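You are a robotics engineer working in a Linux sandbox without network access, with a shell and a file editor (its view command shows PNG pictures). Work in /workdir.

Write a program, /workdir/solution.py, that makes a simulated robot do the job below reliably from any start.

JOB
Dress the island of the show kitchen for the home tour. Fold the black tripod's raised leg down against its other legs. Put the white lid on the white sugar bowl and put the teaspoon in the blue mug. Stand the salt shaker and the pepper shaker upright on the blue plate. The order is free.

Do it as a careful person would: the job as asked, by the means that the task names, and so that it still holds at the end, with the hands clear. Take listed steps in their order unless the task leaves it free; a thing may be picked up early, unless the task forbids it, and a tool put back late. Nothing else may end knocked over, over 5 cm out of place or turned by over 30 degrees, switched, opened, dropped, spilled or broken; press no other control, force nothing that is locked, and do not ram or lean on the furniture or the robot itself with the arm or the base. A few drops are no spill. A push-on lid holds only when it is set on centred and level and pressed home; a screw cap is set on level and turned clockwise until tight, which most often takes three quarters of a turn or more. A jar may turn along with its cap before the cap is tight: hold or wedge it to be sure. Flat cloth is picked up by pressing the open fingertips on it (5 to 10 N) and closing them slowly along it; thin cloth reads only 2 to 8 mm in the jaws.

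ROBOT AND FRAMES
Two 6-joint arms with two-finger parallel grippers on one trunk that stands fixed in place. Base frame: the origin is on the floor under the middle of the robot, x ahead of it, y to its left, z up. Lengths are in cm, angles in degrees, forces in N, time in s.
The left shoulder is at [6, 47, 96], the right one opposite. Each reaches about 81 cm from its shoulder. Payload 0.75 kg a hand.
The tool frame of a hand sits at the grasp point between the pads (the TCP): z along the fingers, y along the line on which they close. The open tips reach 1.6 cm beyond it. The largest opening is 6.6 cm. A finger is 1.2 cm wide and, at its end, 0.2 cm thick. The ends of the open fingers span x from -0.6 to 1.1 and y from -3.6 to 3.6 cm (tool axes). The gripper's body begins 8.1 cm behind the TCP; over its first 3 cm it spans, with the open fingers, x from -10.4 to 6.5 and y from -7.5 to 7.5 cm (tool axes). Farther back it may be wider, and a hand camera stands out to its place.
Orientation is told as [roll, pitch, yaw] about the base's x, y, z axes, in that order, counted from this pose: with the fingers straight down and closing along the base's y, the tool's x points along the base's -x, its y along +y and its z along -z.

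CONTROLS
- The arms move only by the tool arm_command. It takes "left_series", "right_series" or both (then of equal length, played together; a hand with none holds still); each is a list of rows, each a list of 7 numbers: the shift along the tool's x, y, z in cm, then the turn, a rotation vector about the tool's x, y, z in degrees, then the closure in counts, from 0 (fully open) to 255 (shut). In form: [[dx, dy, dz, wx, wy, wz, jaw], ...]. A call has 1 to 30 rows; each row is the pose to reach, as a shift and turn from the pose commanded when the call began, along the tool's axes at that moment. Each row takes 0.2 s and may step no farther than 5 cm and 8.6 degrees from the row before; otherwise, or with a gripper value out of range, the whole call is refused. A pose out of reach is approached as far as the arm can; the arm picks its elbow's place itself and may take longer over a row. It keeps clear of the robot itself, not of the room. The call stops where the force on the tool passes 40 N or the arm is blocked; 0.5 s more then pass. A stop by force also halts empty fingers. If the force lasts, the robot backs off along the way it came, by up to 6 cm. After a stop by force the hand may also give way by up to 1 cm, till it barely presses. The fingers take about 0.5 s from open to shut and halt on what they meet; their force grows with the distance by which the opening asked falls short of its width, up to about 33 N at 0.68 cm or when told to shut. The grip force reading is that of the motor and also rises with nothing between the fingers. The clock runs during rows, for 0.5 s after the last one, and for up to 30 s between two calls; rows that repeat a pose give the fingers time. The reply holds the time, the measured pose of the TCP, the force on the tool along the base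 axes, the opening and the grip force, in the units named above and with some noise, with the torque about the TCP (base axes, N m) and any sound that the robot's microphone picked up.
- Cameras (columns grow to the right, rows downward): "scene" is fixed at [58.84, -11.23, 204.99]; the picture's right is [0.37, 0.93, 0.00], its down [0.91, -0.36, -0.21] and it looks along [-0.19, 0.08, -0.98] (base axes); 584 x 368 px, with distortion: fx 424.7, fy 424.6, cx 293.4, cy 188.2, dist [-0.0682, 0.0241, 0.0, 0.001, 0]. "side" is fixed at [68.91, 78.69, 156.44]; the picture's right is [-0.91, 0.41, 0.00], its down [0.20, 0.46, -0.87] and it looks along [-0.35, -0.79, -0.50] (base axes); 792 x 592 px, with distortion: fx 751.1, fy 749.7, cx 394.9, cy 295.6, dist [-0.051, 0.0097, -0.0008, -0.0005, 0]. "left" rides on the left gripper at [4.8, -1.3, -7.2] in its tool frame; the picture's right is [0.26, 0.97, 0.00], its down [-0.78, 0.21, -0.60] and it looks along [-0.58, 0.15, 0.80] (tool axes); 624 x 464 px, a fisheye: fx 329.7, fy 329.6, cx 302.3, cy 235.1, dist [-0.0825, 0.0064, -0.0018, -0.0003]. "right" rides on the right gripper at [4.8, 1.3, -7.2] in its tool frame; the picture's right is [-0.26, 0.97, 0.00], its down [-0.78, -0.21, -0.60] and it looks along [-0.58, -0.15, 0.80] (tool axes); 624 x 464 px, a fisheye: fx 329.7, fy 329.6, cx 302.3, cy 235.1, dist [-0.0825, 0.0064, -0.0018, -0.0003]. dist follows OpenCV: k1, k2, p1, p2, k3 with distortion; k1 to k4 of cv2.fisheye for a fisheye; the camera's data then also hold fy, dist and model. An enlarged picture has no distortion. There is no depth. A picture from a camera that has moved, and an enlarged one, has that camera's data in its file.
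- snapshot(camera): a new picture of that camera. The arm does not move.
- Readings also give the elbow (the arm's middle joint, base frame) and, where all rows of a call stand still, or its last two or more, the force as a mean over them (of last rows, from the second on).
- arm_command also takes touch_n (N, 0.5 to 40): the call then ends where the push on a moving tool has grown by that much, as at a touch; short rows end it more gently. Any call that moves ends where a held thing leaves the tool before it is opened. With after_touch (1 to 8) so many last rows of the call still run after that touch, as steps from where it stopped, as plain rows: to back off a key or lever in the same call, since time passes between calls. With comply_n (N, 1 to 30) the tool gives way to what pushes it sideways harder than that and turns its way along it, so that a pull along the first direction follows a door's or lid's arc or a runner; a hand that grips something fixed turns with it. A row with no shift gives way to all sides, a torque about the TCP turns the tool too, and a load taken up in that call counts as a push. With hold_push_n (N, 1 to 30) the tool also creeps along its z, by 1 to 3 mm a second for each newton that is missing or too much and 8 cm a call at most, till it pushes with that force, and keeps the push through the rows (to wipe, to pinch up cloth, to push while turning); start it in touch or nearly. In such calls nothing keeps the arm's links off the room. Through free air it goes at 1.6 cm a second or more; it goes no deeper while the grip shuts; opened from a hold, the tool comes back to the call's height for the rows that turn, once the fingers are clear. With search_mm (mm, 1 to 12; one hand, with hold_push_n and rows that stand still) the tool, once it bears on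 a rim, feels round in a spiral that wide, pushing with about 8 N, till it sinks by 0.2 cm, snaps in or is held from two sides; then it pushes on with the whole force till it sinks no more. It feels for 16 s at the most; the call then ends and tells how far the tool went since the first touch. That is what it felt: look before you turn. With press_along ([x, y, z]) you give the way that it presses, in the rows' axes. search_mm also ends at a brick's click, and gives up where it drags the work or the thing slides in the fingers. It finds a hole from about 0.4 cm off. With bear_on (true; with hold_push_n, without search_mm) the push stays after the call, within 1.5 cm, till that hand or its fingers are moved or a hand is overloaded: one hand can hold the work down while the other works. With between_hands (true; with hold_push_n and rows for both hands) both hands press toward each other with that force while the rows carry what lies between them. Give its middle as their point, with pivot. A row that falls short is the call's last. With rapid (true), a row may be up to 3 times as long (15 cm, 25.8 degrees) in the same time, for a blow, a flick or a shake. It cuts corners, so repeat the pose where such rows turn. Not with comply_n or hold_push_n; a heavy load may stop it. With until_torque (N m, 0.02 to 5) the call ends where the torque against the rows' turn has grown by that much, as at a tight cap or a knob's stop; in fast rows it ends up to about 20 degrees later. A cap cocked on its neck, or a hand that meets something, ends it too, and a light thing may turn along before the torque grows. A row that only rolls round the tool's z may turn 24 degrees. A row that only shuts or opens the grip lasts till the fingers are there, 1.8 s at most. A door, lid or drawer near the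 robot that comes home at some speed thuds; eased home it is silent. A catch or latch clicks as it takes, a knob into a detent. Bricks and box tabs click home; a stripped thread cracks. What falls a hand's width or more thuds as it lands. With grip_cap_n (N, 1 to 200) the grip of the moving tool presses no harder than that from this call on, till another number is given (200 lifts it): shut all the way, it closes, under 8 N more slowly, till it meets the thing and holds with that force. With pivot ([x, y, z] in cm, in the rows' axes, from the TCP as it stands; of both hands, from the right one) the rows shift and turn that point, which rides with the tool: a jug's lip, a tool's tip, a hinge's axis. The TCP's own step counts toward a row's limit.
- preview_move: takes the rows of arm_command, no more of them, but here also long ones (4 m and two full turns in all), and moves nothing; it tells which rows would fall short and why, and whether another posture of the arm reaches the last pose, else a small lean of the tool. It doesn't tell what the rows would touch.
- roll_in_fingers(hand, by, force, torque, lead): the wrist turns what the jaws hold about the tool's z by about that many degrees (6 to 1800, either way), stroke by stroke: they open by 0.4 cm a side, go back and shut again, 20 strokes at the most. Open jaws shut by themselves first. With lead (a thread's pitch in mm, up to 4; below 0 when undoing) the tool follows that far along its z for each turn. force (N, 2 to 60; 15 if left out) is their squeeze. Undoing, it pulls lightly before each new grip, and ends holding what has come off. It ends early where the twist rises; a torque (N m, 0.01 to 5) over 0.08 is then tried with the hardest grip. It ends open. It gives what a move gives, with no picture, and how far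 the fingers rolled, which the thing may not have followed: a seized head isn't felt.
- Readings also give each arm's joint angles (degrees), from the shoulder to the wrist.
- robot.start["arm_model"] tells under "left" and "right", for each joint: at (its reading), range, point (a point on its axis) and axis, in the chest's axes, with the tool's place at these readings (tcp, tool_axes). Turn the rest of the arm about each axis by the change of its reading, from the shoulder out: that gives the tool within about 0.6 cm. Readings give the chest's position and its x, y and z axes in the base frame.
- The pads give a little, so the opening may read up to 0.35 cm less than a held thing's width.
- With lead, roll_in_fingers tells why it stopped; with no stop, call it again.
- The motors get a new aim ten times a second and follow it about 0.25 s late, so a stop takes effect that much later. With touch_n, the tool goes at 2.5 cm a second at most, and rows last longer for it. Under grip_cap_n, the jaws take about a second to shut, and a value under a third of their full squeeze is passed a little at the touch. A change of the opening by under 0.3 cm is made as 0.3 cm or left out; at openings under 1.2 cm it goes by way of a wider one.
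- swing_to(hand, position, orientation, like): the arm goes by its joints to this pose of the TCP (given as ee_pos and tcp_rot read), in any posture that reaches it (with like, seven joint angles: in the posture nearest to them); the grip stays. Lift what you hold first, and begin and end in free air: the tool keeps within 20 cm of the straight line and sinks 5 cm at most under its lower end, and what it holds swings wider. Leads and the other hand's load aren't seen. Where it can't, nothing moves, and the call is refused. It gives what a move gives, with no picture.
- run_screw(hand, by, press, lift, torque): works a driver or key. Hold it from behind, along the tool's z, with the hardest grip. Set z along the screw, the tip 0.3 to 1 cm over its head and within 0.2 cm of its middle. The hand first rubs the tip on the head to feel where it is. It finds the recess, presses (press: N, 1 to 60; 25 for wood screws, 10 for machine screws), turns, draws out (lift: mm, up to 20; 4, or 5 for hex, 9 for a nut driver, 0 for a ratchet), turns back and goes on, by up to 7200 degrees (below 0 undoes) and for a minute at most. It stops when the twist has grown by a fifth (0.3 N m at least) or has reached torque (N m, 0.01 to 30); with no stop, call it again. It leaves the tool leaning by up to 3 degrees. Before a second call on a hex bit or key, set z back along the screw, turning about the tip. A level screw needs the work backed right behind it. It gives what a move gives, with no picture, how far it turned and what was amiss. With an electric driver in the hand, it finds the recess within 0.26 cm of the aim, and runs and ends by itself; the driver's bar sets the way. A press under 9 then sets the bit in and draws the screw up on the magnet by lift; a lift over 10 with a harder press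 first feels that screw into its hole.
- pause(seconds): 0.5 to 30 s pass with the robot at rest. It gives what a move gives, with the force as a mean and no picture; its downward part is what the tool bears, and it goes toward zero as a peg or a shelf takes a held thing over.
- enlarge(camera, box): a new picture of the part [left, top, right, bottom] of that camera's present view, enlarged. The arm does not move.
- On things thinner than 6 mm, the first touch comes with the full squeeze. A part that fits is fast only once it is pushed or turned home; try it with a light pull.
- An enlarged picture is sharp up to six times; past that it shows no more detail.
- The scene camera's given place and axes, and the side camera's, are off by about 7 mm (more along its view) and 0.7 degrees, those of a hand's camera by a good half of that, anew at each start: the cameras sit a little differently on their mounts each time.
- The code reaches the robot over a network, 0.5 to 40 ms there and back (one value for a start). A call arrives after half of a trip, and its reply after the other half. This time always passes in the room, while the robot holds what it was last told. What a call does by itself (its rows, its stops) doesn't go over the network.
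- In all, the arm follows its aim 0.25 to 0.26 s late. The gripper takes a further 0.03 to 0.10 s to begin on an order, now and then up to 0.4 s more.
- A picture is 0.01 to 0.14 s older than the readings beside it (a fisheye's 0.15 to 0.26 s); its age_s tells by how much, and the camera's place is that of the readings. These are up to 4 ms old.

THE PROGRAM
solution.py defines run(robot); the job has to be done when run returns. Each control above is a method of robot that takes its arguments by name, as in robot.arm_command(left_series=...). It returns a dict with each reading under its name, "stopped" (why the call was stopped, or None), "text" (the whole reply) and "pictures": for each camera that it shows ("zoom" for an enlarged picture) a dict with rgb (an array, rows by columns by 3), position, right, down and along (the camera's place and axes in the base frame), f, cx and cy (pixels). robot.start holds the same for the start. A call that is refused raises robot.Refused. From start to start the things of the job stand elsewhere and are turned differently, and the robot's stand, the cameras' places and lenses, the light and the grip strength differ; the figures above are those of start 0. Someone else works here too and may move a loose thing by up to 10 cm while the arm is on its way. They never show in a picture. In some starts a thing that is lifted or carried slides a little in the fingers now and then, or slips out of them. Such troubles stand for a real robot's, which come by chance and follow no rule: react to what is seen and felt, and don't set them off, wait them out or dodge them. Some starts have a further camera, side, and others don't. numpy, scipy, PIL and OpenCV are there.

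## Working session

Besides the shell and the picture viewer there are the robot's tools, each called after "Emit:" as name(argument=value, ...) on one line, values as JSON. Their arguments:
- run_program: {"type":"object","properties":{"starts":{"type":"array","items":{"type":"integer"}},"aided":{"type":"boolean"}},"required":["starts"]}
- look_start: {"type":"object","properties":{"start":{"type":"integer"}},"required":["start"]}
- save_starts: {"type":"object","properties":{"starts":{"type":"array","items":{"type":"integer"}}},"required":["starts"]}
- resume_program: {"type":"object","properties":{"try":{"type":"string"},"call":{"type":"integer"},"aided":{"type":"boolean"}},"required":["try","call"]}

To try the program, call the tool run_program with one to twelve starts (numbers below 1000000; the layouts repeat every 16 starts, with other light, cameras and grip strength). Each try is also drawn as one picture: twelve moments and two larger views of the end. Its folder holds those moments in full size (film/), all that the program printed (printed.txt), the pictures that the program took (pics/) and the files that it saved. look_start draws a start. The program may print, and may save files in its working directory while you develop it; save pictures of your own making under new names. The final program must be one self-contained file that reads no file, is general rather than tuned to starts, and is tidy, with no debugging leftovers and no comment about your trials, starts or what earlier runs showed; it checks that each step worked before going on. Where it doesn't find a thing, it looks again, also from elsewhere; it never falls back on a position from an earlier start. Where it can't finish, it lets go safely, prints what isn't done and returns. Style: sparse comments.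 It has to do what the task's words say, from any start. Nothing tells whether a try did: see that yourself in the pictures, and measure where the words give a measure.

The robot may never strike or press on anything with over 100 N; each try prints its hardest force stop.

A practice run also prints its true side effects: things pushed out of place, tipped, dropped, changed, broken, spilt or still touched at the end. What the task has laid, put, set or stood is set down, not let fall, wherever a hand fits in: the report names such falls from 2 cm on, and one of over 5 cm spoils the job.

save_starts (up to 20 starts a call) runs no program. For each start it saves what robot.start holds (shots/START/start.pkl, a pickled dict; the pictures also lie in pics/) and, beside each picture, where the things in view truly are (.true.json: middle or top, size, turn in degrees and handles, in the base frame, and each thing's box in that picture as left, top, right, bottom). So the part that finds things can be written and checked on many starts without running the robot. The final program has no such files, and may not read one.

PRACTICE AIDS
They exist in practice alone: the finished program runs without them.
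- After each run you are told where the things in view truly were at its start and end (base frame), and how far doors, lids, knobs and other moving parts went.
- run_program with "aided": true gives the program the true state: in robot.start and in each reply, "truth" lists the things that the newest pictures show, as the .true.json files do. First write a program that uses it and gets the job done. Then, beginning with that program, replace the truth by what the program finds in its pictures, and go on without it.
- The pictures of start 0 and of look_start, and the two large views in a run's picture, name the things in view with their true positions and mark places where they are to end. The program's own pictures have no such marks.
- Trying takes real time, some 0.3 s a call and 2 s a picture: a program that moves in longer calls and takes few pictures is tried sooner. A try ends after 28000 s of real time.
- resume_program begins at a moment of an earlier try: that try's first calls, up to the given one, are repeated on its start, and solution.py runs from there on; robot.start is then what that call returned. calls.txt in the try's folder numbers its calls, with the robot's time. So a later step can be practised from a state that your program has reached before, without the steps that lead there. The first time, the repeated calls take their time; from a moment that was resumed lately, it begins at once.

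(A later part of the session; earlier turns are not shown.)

View /workdir/dev/m.png

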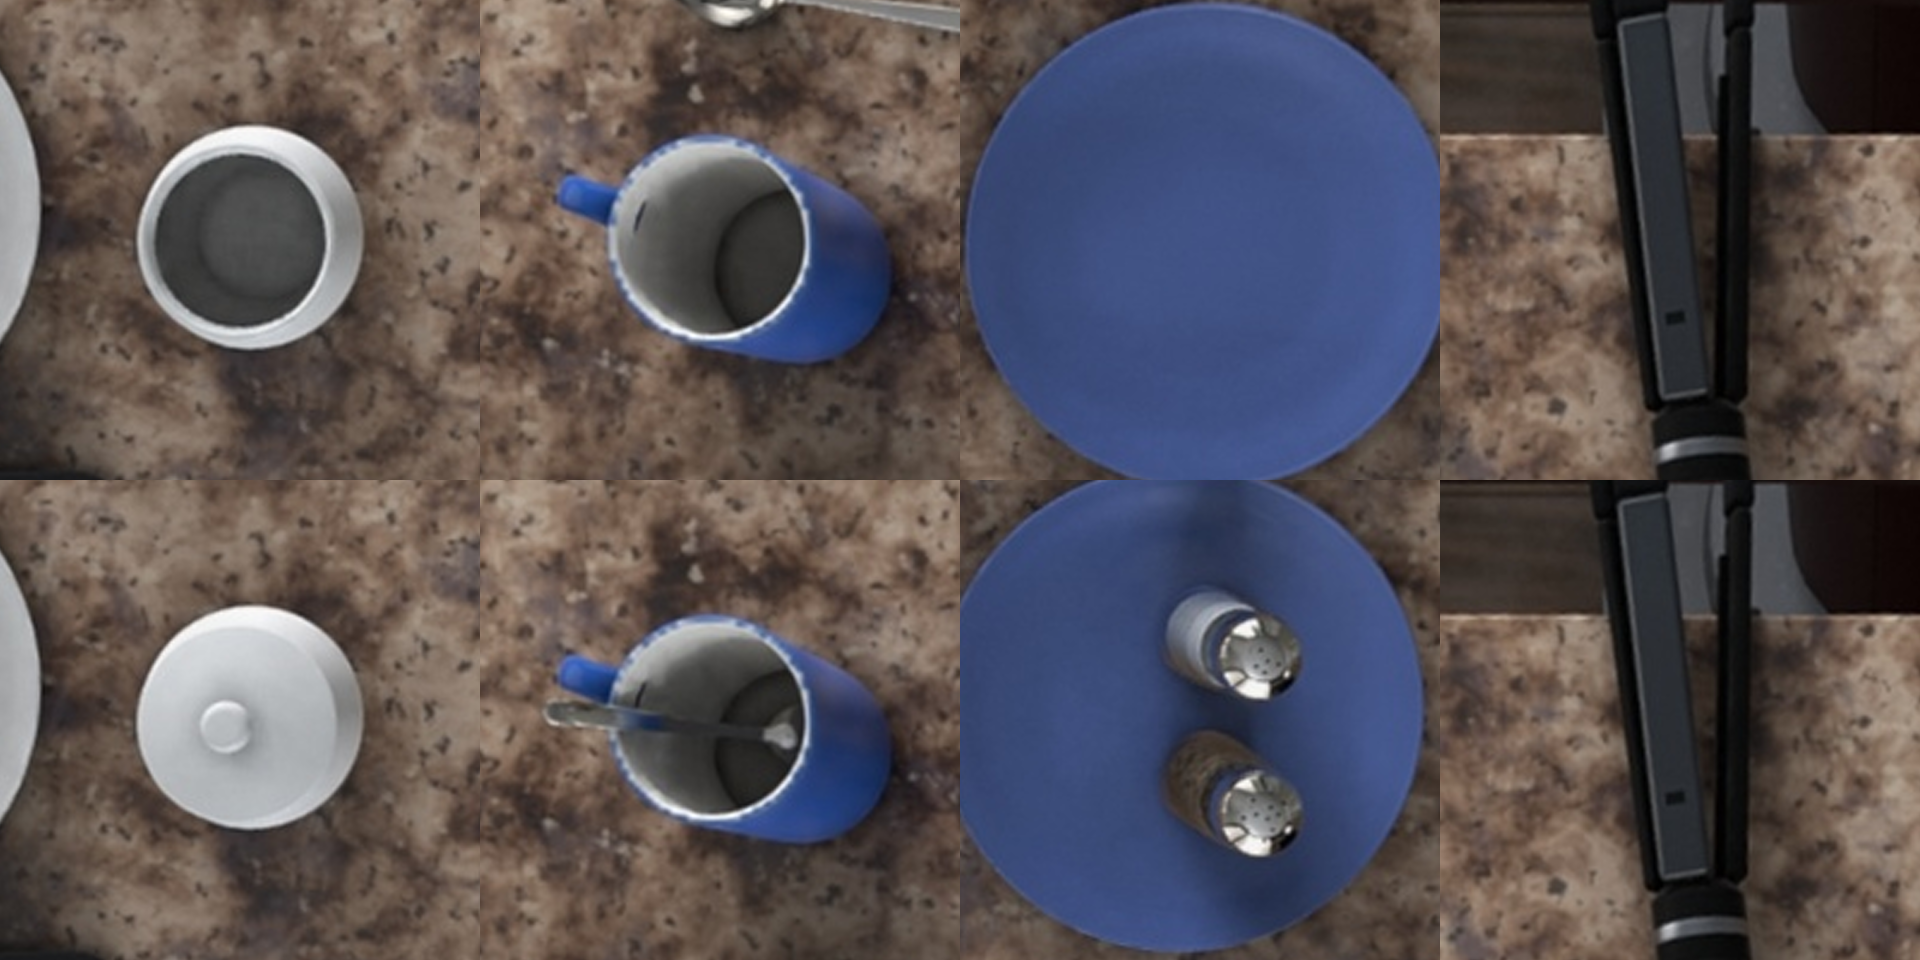

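View /workdir/dev/m2.png

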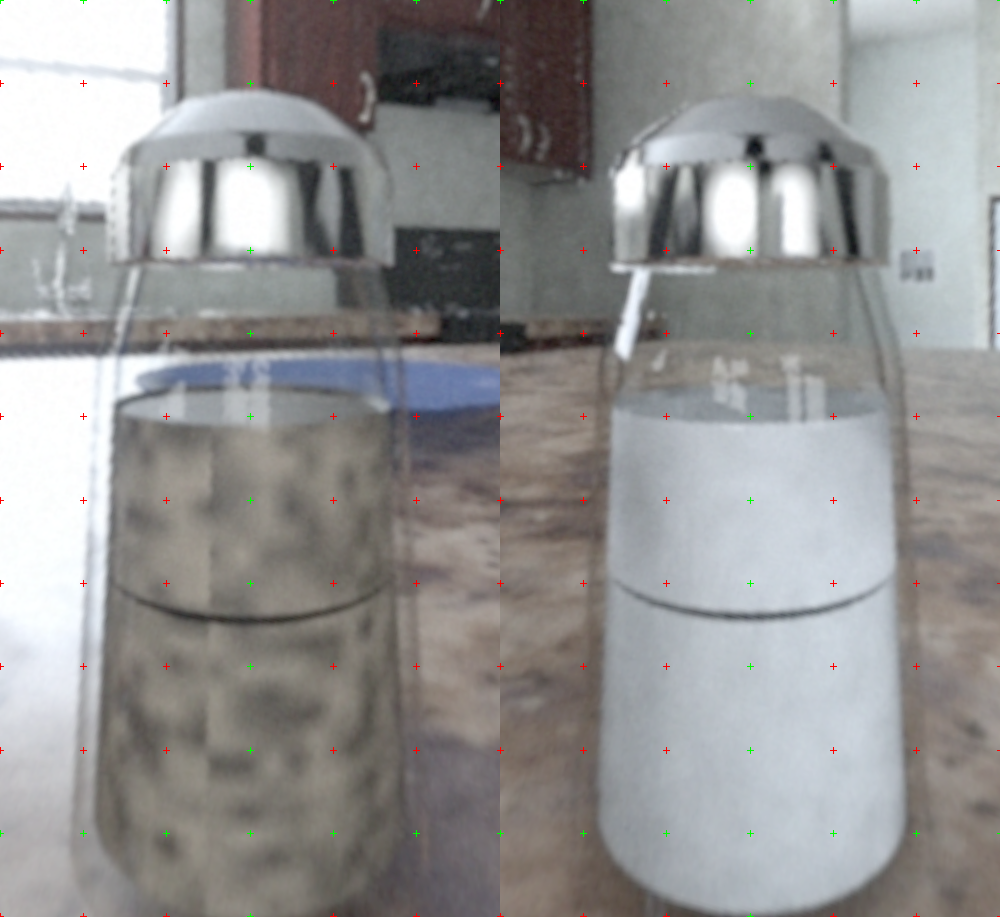

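```bash
cd /workdir; ls dev dev/src; wc -l dev/src/*; cat dev/src/10_geometry.py dev/src/15_shapes.py
```

```text
dev:
__pycache__
base.py
build.sh
design.py
fit1.py
fit2.py
hand.py
lib.py
m.png
m2.png
map.png
mont.py
old_route.py
reg.py
reg1.py
scenes0.png
scenes1.png
src
t_calib.py
t_close.py
t_log.py
t_plan.py
t_things.py
tab.py
th0.pkl
th1.pkl
th10.pkl
th11.pkl
th12.pkl
th13.pkl
th14.pkl
th15.pkl
th2.pkl
th3.pkl
th4.pkl
th5.pkl
th6.pkl
th7.pkl
th8.pkl
th9.pkl
things.pkl

dev/src:
10_geometry.py
15_shapes.py
20_arm.py
30_route.py
40_survey.py
50_plan.py
60_job.py
  291 dev/src/10_geometry.py
  207 dev/src/15_shapes.py
  247 dev/src/20_arm.py
  118 dev/src/30_route.py
  190 dev/src/40_survey.py
  249 dev/src/50_plan.py
  231 dev/src/60_job.py
 1533 total
"""Dress the island: fold the tripod's leg, lid on the bowl, spoon in the mug, shakers on the plate.

The overhead camera maps the counter and finds the things. Each hand camera is located on that
map by the counter's grain, which calibrates the arm. Lengths are in cm, angles in degrees.
"""
import copy
import functools
import itertools
import math
from dataclasses import dataclass, field, replace

import cv2
import numpy as np
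from scipy import fft, ndimage
from scipy.optimize import least_squares
from scipy.spatial.distance import cdist
from scipy.spatial.transform import Rotation
from scipy.stats import qmc

TOP = 91.5
UP = np.array([0.0, 0.0, 1.0])
FINGERS_DOWN = np.diag([-1.0, 1.0, -1.0])


class Trouble(Exception):
    """A step did not go as planned; the caller looks again and starts it anew."""


# ---------------------------------------------------------------- geometry

def rot_x(angle):
    c, s = math.cos(math.radians(angle)), math.sin(math.radians(angle))
    return np.array([[1, 0, 0], [0, c, -s], [0, s, c]])


def rot_y(angle):
    c, s = math.cos(math.radians(angle)), math.sin(math.radians(angle))
    return np.array([[c, 0, s], [0, 1, 0], [-s, 0, c]])


def rot_z(angle):
    c, s = math.cos(math.radians(angle)), math.sin(math.radians(angle))
    return np.array([[c, -s, 0], [s, c, 0], [0, 0, 1]])


def from_rotvec(vector):
    return cv2.Rodrigues(np.radians(np.asarray(vector, float)))[0]


def to_rotvec(matrix):
    return Rotation.from_matrix(matrix).as_rotvec(degrees=True)


def norm(vector):
    return np.linalg.norm(vector, axis=-1)


def unit(vector):
    return vector / (norm(vector)[..., None] + 1e-12)


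def heading(vector):
    return math.degrees(math.atan2(vector[1], vector[0]))


def angle_between(a, b):
    return math.degrees(math.acos(np.clip(unit(a) @ unit(b), -1, 1)))


@dataclass
class Pose:
    p: np.ndarray
    R: np.ndarray = field(default_factory=lambda: np.eye(3))

    def __matmul__(self, other):
        return Pose(self.p + self.R @ other.p, self.R @ other.R)

    def inverse(self):
        return Pose(-self.R.T @ self.p, self.R.T)

    def apply(self, points):
        return np.asarray(points) @ self.R.T + self.p

    def shifted(self, by):
        return Pose(self.p + by, self.R)

    def nudged(self, by):
        """Shifted by by[:3] and turned about its own origin by the rotation vector by[3:]."""
        return Pose(self.p + by[:3], from_rotvec(by[3:]) @ self.R)

    def towards(self, other, share):
        return self.nudged(share * np.r_[other.p - self.p, to_rotvec(other.R @ self.R.T)])


def hand_axes(azimuth, tilt, roll=0.0):
    """Tool axes with the fingers leaning by tilt from straight down toward azimuth."""
    return rot_z(azimuth) @ rot_y(-tilt) @ FINGERS_DOWN @ rot_z(roll)


def meet_plane(origin, rays, height):
    return origin + rays * ((height - origin[2]) / np.minimum(rays[..., 2:], -0.02))


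def robust_fit(residual, start, scales, prior=None, rounds=3, anchor=None):
    """Gauss-Newton with Cauchy weights on the rows of residual(x); prior holds x near the anchor."""
    x = np.array(start, float)
    anchor = x.copy() if anchor is None else anchor
    stiffness = np.diag(1 / np.square(np.full(len(x), 100.0) if prior is None else prior))
    for scale in np.repeat(scales, rounds):
        r = residual(x)
        jacobian = np.stack([(residual(x + step) - r) / 1e-3 for step in 1e-3 * np.eye(len(x))], -1)
        weight = 1 / np.sqrt(scale ** 2 + np.square(r).sum(1))
        a = (jacobian * weight[:, None, None]).reshape(-1, len(x))
        b = (r * weight[:, None]).ravel()
        x = x - np.linalg.solve(a.T @ a + stiffness, a.T @ b + stiffness @ (x - anchor))
    return x


# ---------------------------------------------------------------- pictures

class View:
    """A picture with its lens and pose."""

    def __init__(self, picture):
        u, _, v = np.linalg.svd(np.array([picture[k] for k in ("right", "down", "along")], float).T)
        self.pose = Pose(np.array(picture["position"], float), u @ v)
        self.focal = np.array([picture["f"], picture.get("fy", picture["f"])], float)
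        self.centre = np.array([picture["cx"], picture["cy"]], float)
        self.fisheye = picture.get("model") == "fisheye"
        self.dist = np.array(picture.get("dist", np.zeros(5)), float)
        self.rgb = picture["rgb"]

    def placed(self, pose):
        other = copy.copy(self)
        other.pose = pose
        return other

    def project(self, points):
        x, y, z = np.moveaxis((np.asarray(points) - self.pose.p) @ self.pose.R, -1, 0)
        k = self.dist
        if self.fisheye:
            r = np.hypot(x, y) + 1e-9
            t = np.minimum(np.arctan2(r, z), 1.7)
            gain = t * np.polyval([k[3], k[2], k[1], k[0], 1], t * t) / r
            u, v = x * gain, y * gain
        else:
            x, y = x / np.maximum(z, 0.1), y / np.maximum(z, 0.1)
            r2 = np.minimum(x * x + y * y, 2.0)
            gain = np.polyval([k[4], k[1], k[0], 1], r2)
            u = x * gain + 2 * k[2] * x * y + k[3] * (r2 + 2 * x * x)
            v = y * gain + 2 * k[3] * x * y + k[2] * (r2 + 2 * y * y)
        return np.stack([u, v], -1) * self.focal + self.centre

    def shows(self, pixels, margin=2):
        height, width = self.rgb.shape[:2]
        inside = ((pixels >= margin) & (pixels < [width - 1 - margin, height - 1 - margin])).all(-1)
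        if self.fisheye:
            inside &= norm(pixels - [width / 2, height / 2]) < 0.48 * width - margin
        return inside

    def sample(self, points):
        """The colours at a grid of points in the room, and where they are in the picture."""
        pixels = self.project(points).astype(np.float32)
        colours = cv2.remap(self.rgb, pixels[..., 0], pixels[..., 1], cv2.INTER_LINEAR)
        return colours, self.shows(pixels) & colours.any(-1)


class Grid:
    """A level raster over the counter: rows run along x, columns along y."""

    def __init__(self, step, low=(16.0, -76.0), high=(96.0, 80.0)):
        self.step, self.low = step, np.array(low, float)
        self.shape = tuple(np.round((np.array(high) - low) / step).astype(int))

    def points(self, height):
        return self.at(np.moveaxis(np.indices(self.shape), 0, -1), height)

    def at(self, cells, height):
        flat = self.low + np.asarray(cells) * self.step
        return np.concatenate([flat, np.full(flat.shape[:-1] + (1,), height)], -1)

    def cells(self, points):
        return np.round((np.asarray(points)[..., :2] - self.low) / self.step).astype(int)


def blur(image, sigma):
    return cv2.GaussianBlur(image.astype(np.float32), (0, 0), sigma)


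def overhead_mosaic(robot):
    """One sharp picture of the counter, joined from enlargements of the overhead camera."""
    whole = View(robot.snapshot(camera="scene")["pictures"]["scene"])
    height, width = whole.rgb.shape[:2]
    focal = (whole.pose.p[2] - TOP) / 0.095
    zoom = focal / whole.focal[0]
    mosaic = copy.copy(whole)
    mosaic.focal, mosaic.dist, mosaic.fisheye = np.array([focal, focal]), np.zeros(5), False
    mosaic.centre = 1.08 * zoom * whole.centre
    size = (int(1.08 * zoom * width), int(1.08 * zoom * height))
    rays = (np.moveaxis(np.indices(size[::-1])[::-1], 0, -1) - mosaic.centre) / focal
    rays = np.dstack([rays, np.ones(size[::-1])]) @ whole.pose.R.T
    coarse, seen = whole.sample(whole.pose.p + 100 * rays)
    total, weights = 1e-3 * coarse * seen[..., None], np.full(size[::-1], 1e-3)

    counter = whole.project(Grid(4.0, (26, -62), (88, 66)).points(TOP)).reshape(-1, 2)
    span = np.array([width, height]) / zoom
    starts = [np.linspace(0, full - part, math.ceil(zoom * 1.06)) for full, part in zip((width, height), span)]
    for corner in map(np.array, itertools.product(*starts)):
        if ((counter > corner) & (counter < corner + span)).all(1).sum() < 3:
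            continue
        box = [float(v) for v in (*corner, *(corner + span))]
        tile = View(robot.enlarge(camera="scene", box=box)["pictures"]["zoom"])
        scale = focal / tile.focal[0]
        warp = np.c_[scale * np.eye(2), mosaic.centre - scale * tile.centre]
        feather = ndimage.distance_transform_cdt(np.pad(np.ones(tile.rgb.shape[:2], bool)[2:-2, 2:-2], 2))
        weight = cv2.warpAffine(np.minimum(feather, 12).astype(np.float32), warp, size)
        colours = cv2.warpAffine(tile.rgb, warp, size, flags=cv2.INTER_CUBIC)
        both = (weight > 1) & seen & (colours.max(-1) < 240) & (coarse.max(-1) < 240)
        if both.sum() > 500:
            gain = coarse[both].mean(0) / colours[both].mean(0)
            total += colours * gain * weight[..., None]
            weights += weight
    mosaic.rgb = np.clip(total / weights[..., None] + 0.5, 0, 255).astype(np.uint8)
    return mosaic


class GrainMap:
    """The counter's grain as seen from above; a hand camera is located by matching it."""

    def __init__(self, mosaic):
        self.levels = {step: self.grain(mosaic, Grid(step))[0] for step in (0.2, 0.1)}

    @staticmethod
    def grain(view, grid):
        colours, seen = view.sample(grid.points(TOP))
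        light = np.log(colours.mean(-1) + 12) * seen
        fine, broad = (blur(light, s) / (blur(seen, s) + 1e-6) for s in (1.2, 8))
        return (fine - broad) * seen, seen

    def matches(self, view, step, search, half=14):
        """Rays of the camera (its own axes) and the points of the counter that they show."""
        reference, whole = self.levels[step], Grid(step)
        radius = min(40.0, 3.6 * (view.pose.p[2] - TOP))
        border = half + search
        low = np.maximum(whole.cells(view.pose.p - radius), search)
        high = np.minimum(whole.cells(view.pose.p + radius), np.array(whole.shape) - search)
        if (high - low < 4 * half).any():
            return np.zeros((0, 3)), np.zeros((0, 3))
        image, seen = self.grain(view, Grid(step, whole.low + low * step, whole.low + high * step))
        complete = ndimage.minimum_filter(seen, 2 * half + 1, mode="constant")
        stride = int(np.clip(radius / step / 18, 7, 20))
        sources, targets = [], []
        for i, j in np.argwhere(complete[::stride, ::stride]) * stride:
            cell = low + (i, j)
            patch = image[i - half:i + half + 1, j - half:j + half + 1]
            if norm(whole.at(cell, TOP)[:2] - view.pose.p[:2]) > radius or patch.std() < 0.015:
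                continue
            area = reference[cell[0] - border:cell[0] + border + 1, cell[1] - border:cell[1] + border + 1]
            score = cv2.matchTemplate(area, patch, cv2.TM_CCOEFF_NORMED)
            _, best, _, (b, a) = cv2.minMaxLoc(score)
            if best > 0.55 and 0 < min(a, b) and max(a, b) < 2 * search:
                peak = [peak_offset(*score[a - 1:a + 2, b]) + a, peak_offset(*score[a, b - 1:b + 2]) + b]
                sources.append(cell)
                targets.append(cell + peak - search)
        sources, targets = (whole.at(np.reshape(c, (-1, 2)), TOP) for c in (sources, targets))
        return unit((sources - view.pose.p) @ view.pose.R), targets

    def locate(self, view, rough):
        """The matches that agree on one pose of the camera, or None."""
        stages = [(0.2, 32, (3, 1.5, 0.7, 0.3)), (0.2, 8, (0.7, 0.3))] if rough else []
        for step, search, scales in stages + [(0.1, 8, (0.4, 0.15)), (0.1, 3, (0.1, 0.06))]:
            rays, points = self.matches(view, step, search)
            if len(rays) < 15:
                return None

            def misses(change):
                pose = view.pose.nudged(change)
                return (meet_plane(pose.p, rays @ pose.R.T, TOP) - points)[:, :2]

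            change = robust_fit(misses, np.zeros(6), scales, prior=[2, 2, 2, 5, 5, 5])
            agree = norm(misses(change)) < 0.12
            view = view.placed(view.pose.nudged(change))
        if agree.sum() < 25 or agree.mean() < 0.65:
            return None
        keep = np.flatnonzero(agree)
        keep = keep[np.linspace(0, len(keep) - 1, min(len(keep), 60)).astype(int)]
        return rays[keep], points[keep]


def peak_offset(before, peak, after):
    return 0.5 * (before - after) / np.minimum(before - 2 * peak + after, -1e-9)


# ---------------------------------------------------------------- shapes and their outlines

def lathe(*profile, axes=np.eye(3)):
    """Convex slices of a round body, from (radius, height) pairs."""
    turn = np.radians(np.arange(0, 360, 7.5))
    rings = [np.c_[r * np.cos(turn), r * np.sin(turn), np.full(len(turn), z)] @ axes.T for r, z in profile]
    return [np.r_[a, b] for a, b in zip(rings, rings[1:])]


def bar(*stations):
    """Convex pieces of a bar along x, from (x, z, half width, half thickness) at each station."""
    section = np.array([(y * a, z * b) for a, b in ((1, 0.6), (0.8, 1)) for y in (-1, 1) for z in (-1, 1)])
    rings = [np.c_[np.full(8, x), section * (width, depth) + (0, z)] for x, z, width, depth in stations]
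    return [np.r_[a, b] for a, b in zip(rings, rings[1:])]


def strokes(radius, height, slant):
    """Short strokes round a circle, at a slant to its radius."""
    return np.array([[rot_z(a) @ [radius, 0, height], rot_z(a + slant)[:, 0]] for a in range(0, 360, 10)])


def lines_across(places, half_width, height, count=8):
    """Strokes along y at these places along x."""
    return np.array([[(x, y, height), (0, 1, 0)] for x in places for y in np.linspace(-half_width, half_width, count)])


@dataclass
class Shape:
    """Layers of convex parts, front to back, and the tone of each layer.

    Marks and sheen are strokes (point, direction) within the outline, of which only marks are
    sharp edges. Unseen parts only stand in the way.
    """
    layers: list
    tones: tuple = ()
    round: bool = True
    marks: np.ndarray = ()
    sheen: np.ndarray = ()
    unseen: list = field(default_factory=list)

    @property
    def parts(self):
        return [part for layer in self.layers for part in layer]

    @property
    def points(self):
        return np.concatenate(self.parts + self.unseen)


LID_SEAT, KNOB_HEIGHT = 5.8, 3.1
LID = Shape([lathe((3.28, 0), (3.32, 0.7), (3.85, 0.7), (3.92, 0.85), (3.82, 1.02), (2.4, 1.52), (0.68, 1.88),
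                   (0.52, 2.1), (0.52, 2.55), (0.93, 2.9), (0.97, 3.15), (0.87, 3.5), (0.7, 3.6))], ("white",))
BOWL = Shape([lathe((3.5, 6.45), (3.5, 6.46)),
              lathe((2.8, 0), (2.85, 0.5), (3.6, 1.1), (4.2, 2.0), (4.45, 3.0), (4.38, 3.9), (4.08, 4.9),
                    (3.82, 5.7), (3.92, 5.95), (3.92, 6.4), (3.8, 6.5))], ("grey", "white"))
COVERED_BOWL = Shape([[part + LID_SEAT * UP for part in LID.layers[0]], BOWL.layers[1]], ("white",))

MUG_FLOOR, MUG_RIM, MUG_MOUTH = 0.7, 9.5, 3.5
MUG_HANDLE = bar((3.9, 7.8, 0.6, 0.5), (5.8, 7.9, 0.6, 0.5), (7.3, 6.3, 0.6, 1.3))
MUG = Shape([lathe((MUG_MOUTH, 9.45), (MUG_MOUTH, 9.46)),
             lathe((3.4, 0), (3.8, 0.5), *[(3.88, z) for z in np.linspace(2, MUG_RIM, 5)])], ("grey", "blue"),
            unseen=MUG_HANDLE)

PLATE_FLOOR, PLATE_FLAT = 0.6, 5.85
PLATE = Shape([lathe((5.8, 0), (9.95, 1.8), (9.95, 2.0))], ("blue",))

SHAKER_RADIUS = 2.1
SHAKER = Shape([lathe((1.7, 6.75), (1.7, 7.75), (1.55, 8.1), (0.9, 8.68), (0.4, 8.77)),
                lathe((1.85, 0.55), (1.78, 2.1), (1.7, 3.7), (1.62, 5.3))],
               unseen=lathe((SHAKER_RADIUS, 0), (2.0, 3), (1.85, 5.8)))
# From above, a cap mirrors the room in radial sectors round a plain middle.
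CAP = Shape([lathe((1.52, 8.1), (1.52, 8.11))], ("chrome",),
            sheen=np.r_[strokes(0.8, 8.55, 90), strokes(1.15, 8.35, 0), strokes(1.3, 8.2, 0)])

SPOON_HANDLE = np.array([(-7, 0.22, 0.35, 0.08), (-6.7, 0.17, 0.5, 0.1), (-5.6, 0.1, 0.53, 0.1), (-4, 0.32, 0.49, 0.1),
                         (-2, 0.7, 0.4, 0.1), (0, 1.08, 0.3, 0.1), (1.7, 1.3, 0.25, 0.1), (2.8, 1.12, 0.3, 0.1)])
SPOON_BOWL = np.concatenate(lathe((1, 0.97), (0.85, 0.5), (0.45, 0.1), (0.1, 0))) * (2.2, 1.43, 1) + (4.85, 0, 0)
SPOON = Shape([bar(*SPOON_HANDLE) + [SPOON_BOWL]], ("steel",), round=False)

# The tripod's frame lies on the counter under its hub, x toward the head.
TRIPOD_AXIS = Pose(2.9 * UP, rot_y(-2.7))
LEG_LENGTH, LEG_BACK, LEG_ROLL = 18.2, 0.36, 9.8
LEG = Shape([bar(*[(-x, 0, 1.0, LEG_BACK) for x in np.linspace(0.5, LEG_LENGTH, 12)])], round=False)
UPPER_LEG = replace(LEG, marks=lines_across((-15.95, -3.75, -3.25), 0.4, LEG_BACK, 16))


def leg_pose(opening, roll=0.0):
    """A leg's frame on the tripod: at its hinge, y along the hinge, the leg along -x, z out of its back."""
    return TRIPOD_AXIS @ Pose(np.zeros(3), rot_x(LEG_ROLL + roll)) @ Pose(1.43 * UP, rot_y(opening))


TRIPOD_BODY = lathe((1.5, -0.2), (1.85, 0.3), (1.85, 3.0), (1.35, 3.6), *[(1.35, x) for x in np.linspace(6, 18.6, 6)],
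                    (1.15, 18.9), (1.15, 20.6), (0.6, 21.3), (0.6, 22), axes=rot_y(90))
TRIPOD_HEAD = bar((22, 0, 1.5, 1.3), (25, 0, 1.5, 1.3)) + bar((25.3, 0.8, 2.2, 4.9), (28.3, 0.8, 2.2, 4.9))
TRIPOD_PANELS = lines_across((3.95, 6.65, 8.8, 16.8), 0.7, 1.4, 16)
TRIPOD = Shape([[TRIPOD_AXIS.apply(part) for part in TRIPOD_BODY + TRIPOD_HEAD]
                + [leg_pose(*leg).apply(part) for leg in ((7.7, -120), (2.2, 120)) for part in LEG.parts]],
               ("dark",), round=False, marks=np.stack([TRIPOD_AXIS.apply(TRIPOD_PANELS[:, 0]), TRIPOD_PANELS[:, 1]], 1),
               unseen=[part + (23.4, 3, 0) for part in lathe((1.6, 3), (1.6, 5.5))])


def draw_parts(view, parts, pose, mask):
    """Fill the parts into the mask; returns the corners of each one's outline, as points and pixels."""
    pixels = view.project(pose.apply(np.concatenate(parts))).astype(np.float32)
    hulls = []
    for part, flat in zip(parts, np.split(pixels, np.cumsum([len(part) for part in parts]))):
        corners = cv2.convexHull(flat, returnPoints=False)[:, 0]
        cv2.fillConvexPoly(mask, np.round(8 * flat[corners]).astype(np.int32), 1, shift=3)
        hulls.append((part[corners], flat[corners]))
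    return hulls


def pick(image, pixels):
    """The image's values at the nearest pixels."""
    columns, rows = np.moveaxis(np.round(pixels).astype(int), -1, 0)
    return image[np.clip(rows, 0, image.shape[0] - 1), np.clip(columns, 0, image.shape[1] - 1)]


class Edges:
    """A view's edges, against which shapes are fitted; hidden masks what stands in front."""

    def __init__(self, view, hidden=None):
        self.view = view
        self.hidden = np.zeros(view.rgb.shape[:2], np.uint8) if hidden is None else hidden
        light = blur(np.log(view.rgb + np.float32(25)), 0.8)
        across, down = (cv2.Sobel(light, cv2.CV_32F, k, 1 - k, scale=1 / 8) for k in (1, 0))
        self.slopes = np.dstack([across, down])
        slope = across + 1j * down
        self.directions = np.square(slope).sum(-1) / (np.square(np.abs(slope)).sum(-1) + 0.03 ** 2)

    def outline(self, shape, pose):
        """Points on the shape's visible outline, in its own frame, with their normals in the picture."""
        mask, found = self.hidden.copy(), [np.zeros((0, 5))]
        for layer in shape.layers:
            for points, pixels in draw_parts(self.view, layer, pose, mask):
                spans = np.roll(pixels, -1, 0) - pixels
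                ends = np.cumsum(norm(spans))
                marks = np.arange(0.5, ends[-1], 2.0)
                side = np.searchsorted(ends, marks)
                share = (1 - (ends[side] - marks) / norm(spans[side]))[:, None]
                normals = unit(spans[side][:, ::-1] * [1, -1])
                outside = pixels[side] + share * spans[side] + 2 * normals
                free = (pick(mask, outside) == 0) & self.view.shows(outside, 4)
                found.append(np.c_[points[side] + share * (np.roll(points, -1, 0) - points)[side], normals][free])
        points, directions = np.reshape([*shape.marks, *shape.sheen], (-1, 2, 3)).swapaxes(0, 1)
        pixels = self.view.project(pose.apply(points))
        spans = self.view.project(pose.apply(points + 0.01 * directions)) - pixels
        found.append(np.c_[points, unit(spans[:, ::-1] * [1, -1])][pick(self.hidden, pixels) == 0])
        found = np.concatenate(found)
        return found[:, :3], found[:, 3:]

    def agreement(self, pixels, normals):
        """How well the picture's edges run along an outline: near 1 if they do, near 0 by chance."""
        if len(normals) < 12:
            return np.zeros(pixels.shape[:-2])
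        return (pick(self.directions, pixels) * np.square(normals @ [1, -1j])).real.mean(-1)

    def score(self, shape, pose):
        points, normals = self.outline(shape, pose)
        return float(self.agreement(self.view.project(pose.apply(points)), normals))

    def nearest_edges(self, pixels, normals, reach):
        offsets = np.arange(-1.5 * reach, 1.5 * reach + 0.1, 0.5)
        probes = (pixels[:, None] + offsets[:, None] * normals[:, None]).astype(np.float32)
        slopes = cv2.remap(self.slopes, probes[..., 0], probes[..., 1], cv2.INTER_LINEAR)
        strength = norm(np.einsum("nskc,nk->nsc", slopes.reshape(len(pixels), -1, 2, 3), normals))
        peaks = (strength[:, 1:-1] >= strength[:, :-2]) & (strength[:, 1:-1] > strength[:, 2:])
        merit = np.sqrt(strength[:, 1:-1]) * peaks * np.exp(-0.5 * np.square(offsets[1:-1] / reach))
        rows, best = np.arange(len(pixels)), merit.argmax(1) + 1
        exact = offsets[best] + 0.5 * peak_offset(*(strength[rows, best + k] for k in (-1, 0, 1)))
        return pixels + np.clip(exact, -2 * reach, 2 * reach)[:, None] * normals, merit.max(1) > 0.1

    def refine(self, shape, placing, start, spread):
        """The parameters near start that put the outline of placing(parameters) on the picture's edges."""
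        x = np.array(start, float)
        for reach in (3, 2, 1.5):
            points, normals = self.outline(replace(shape, sheen=()), placing(x))
            if len(points) < 12:
                break
            edges, clear = self.nearest_edges(self.view.project(placing(x).apply(points)), normals, reach)
            points, normals, edges = points[clear], normals[clear], edges[clear]

            def misses(trial):
                return ((self.view.project(placing(trial).apply(points)) - edges) * normals).sum(1, keepdims=True)

            x = robust_fit(misses, x, (reach / 2,), prior=np.asarray(spread) / 4, anchor=np.zeros(len(x)))
        return x

    def search(self, shape, placing, spread, tries=600):
        """The best fit of a shape whose pose is placing(parameters), these lying within spread of zero."""
        samples = 2 * qmc.Halton(len(spread), scramble=False).random(tries) - 1
        starts = [np.zeros(len(spread))]
        points, normals = self.outline(shape, placing(starts[0]))
        for size in (1.0, 0.35):
            trials = starts[-1] + size * samples * spread
            scores = self.agreement(self.view.project([placing(x).apply(points) for x in trials]), normals)
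            starts += list(trials[np.argsort(scores)[-2:]])
        fits = [self.refine(shape, placing, x, spread) for x in starts] + starts[-1:]
        scores = [self.score(shape, placing(x)) for x in fits]
        return fits[np.argmax(scores)], max(scores)


def on_counter(pose):
    """A placing that shifts a pose along the counter and, given a third parameter, turns it."""
    return lambda x: Pose(pose.p + [x[0], x[1], 0], rot_z(sum(x[2:])) @ pose.R)
```

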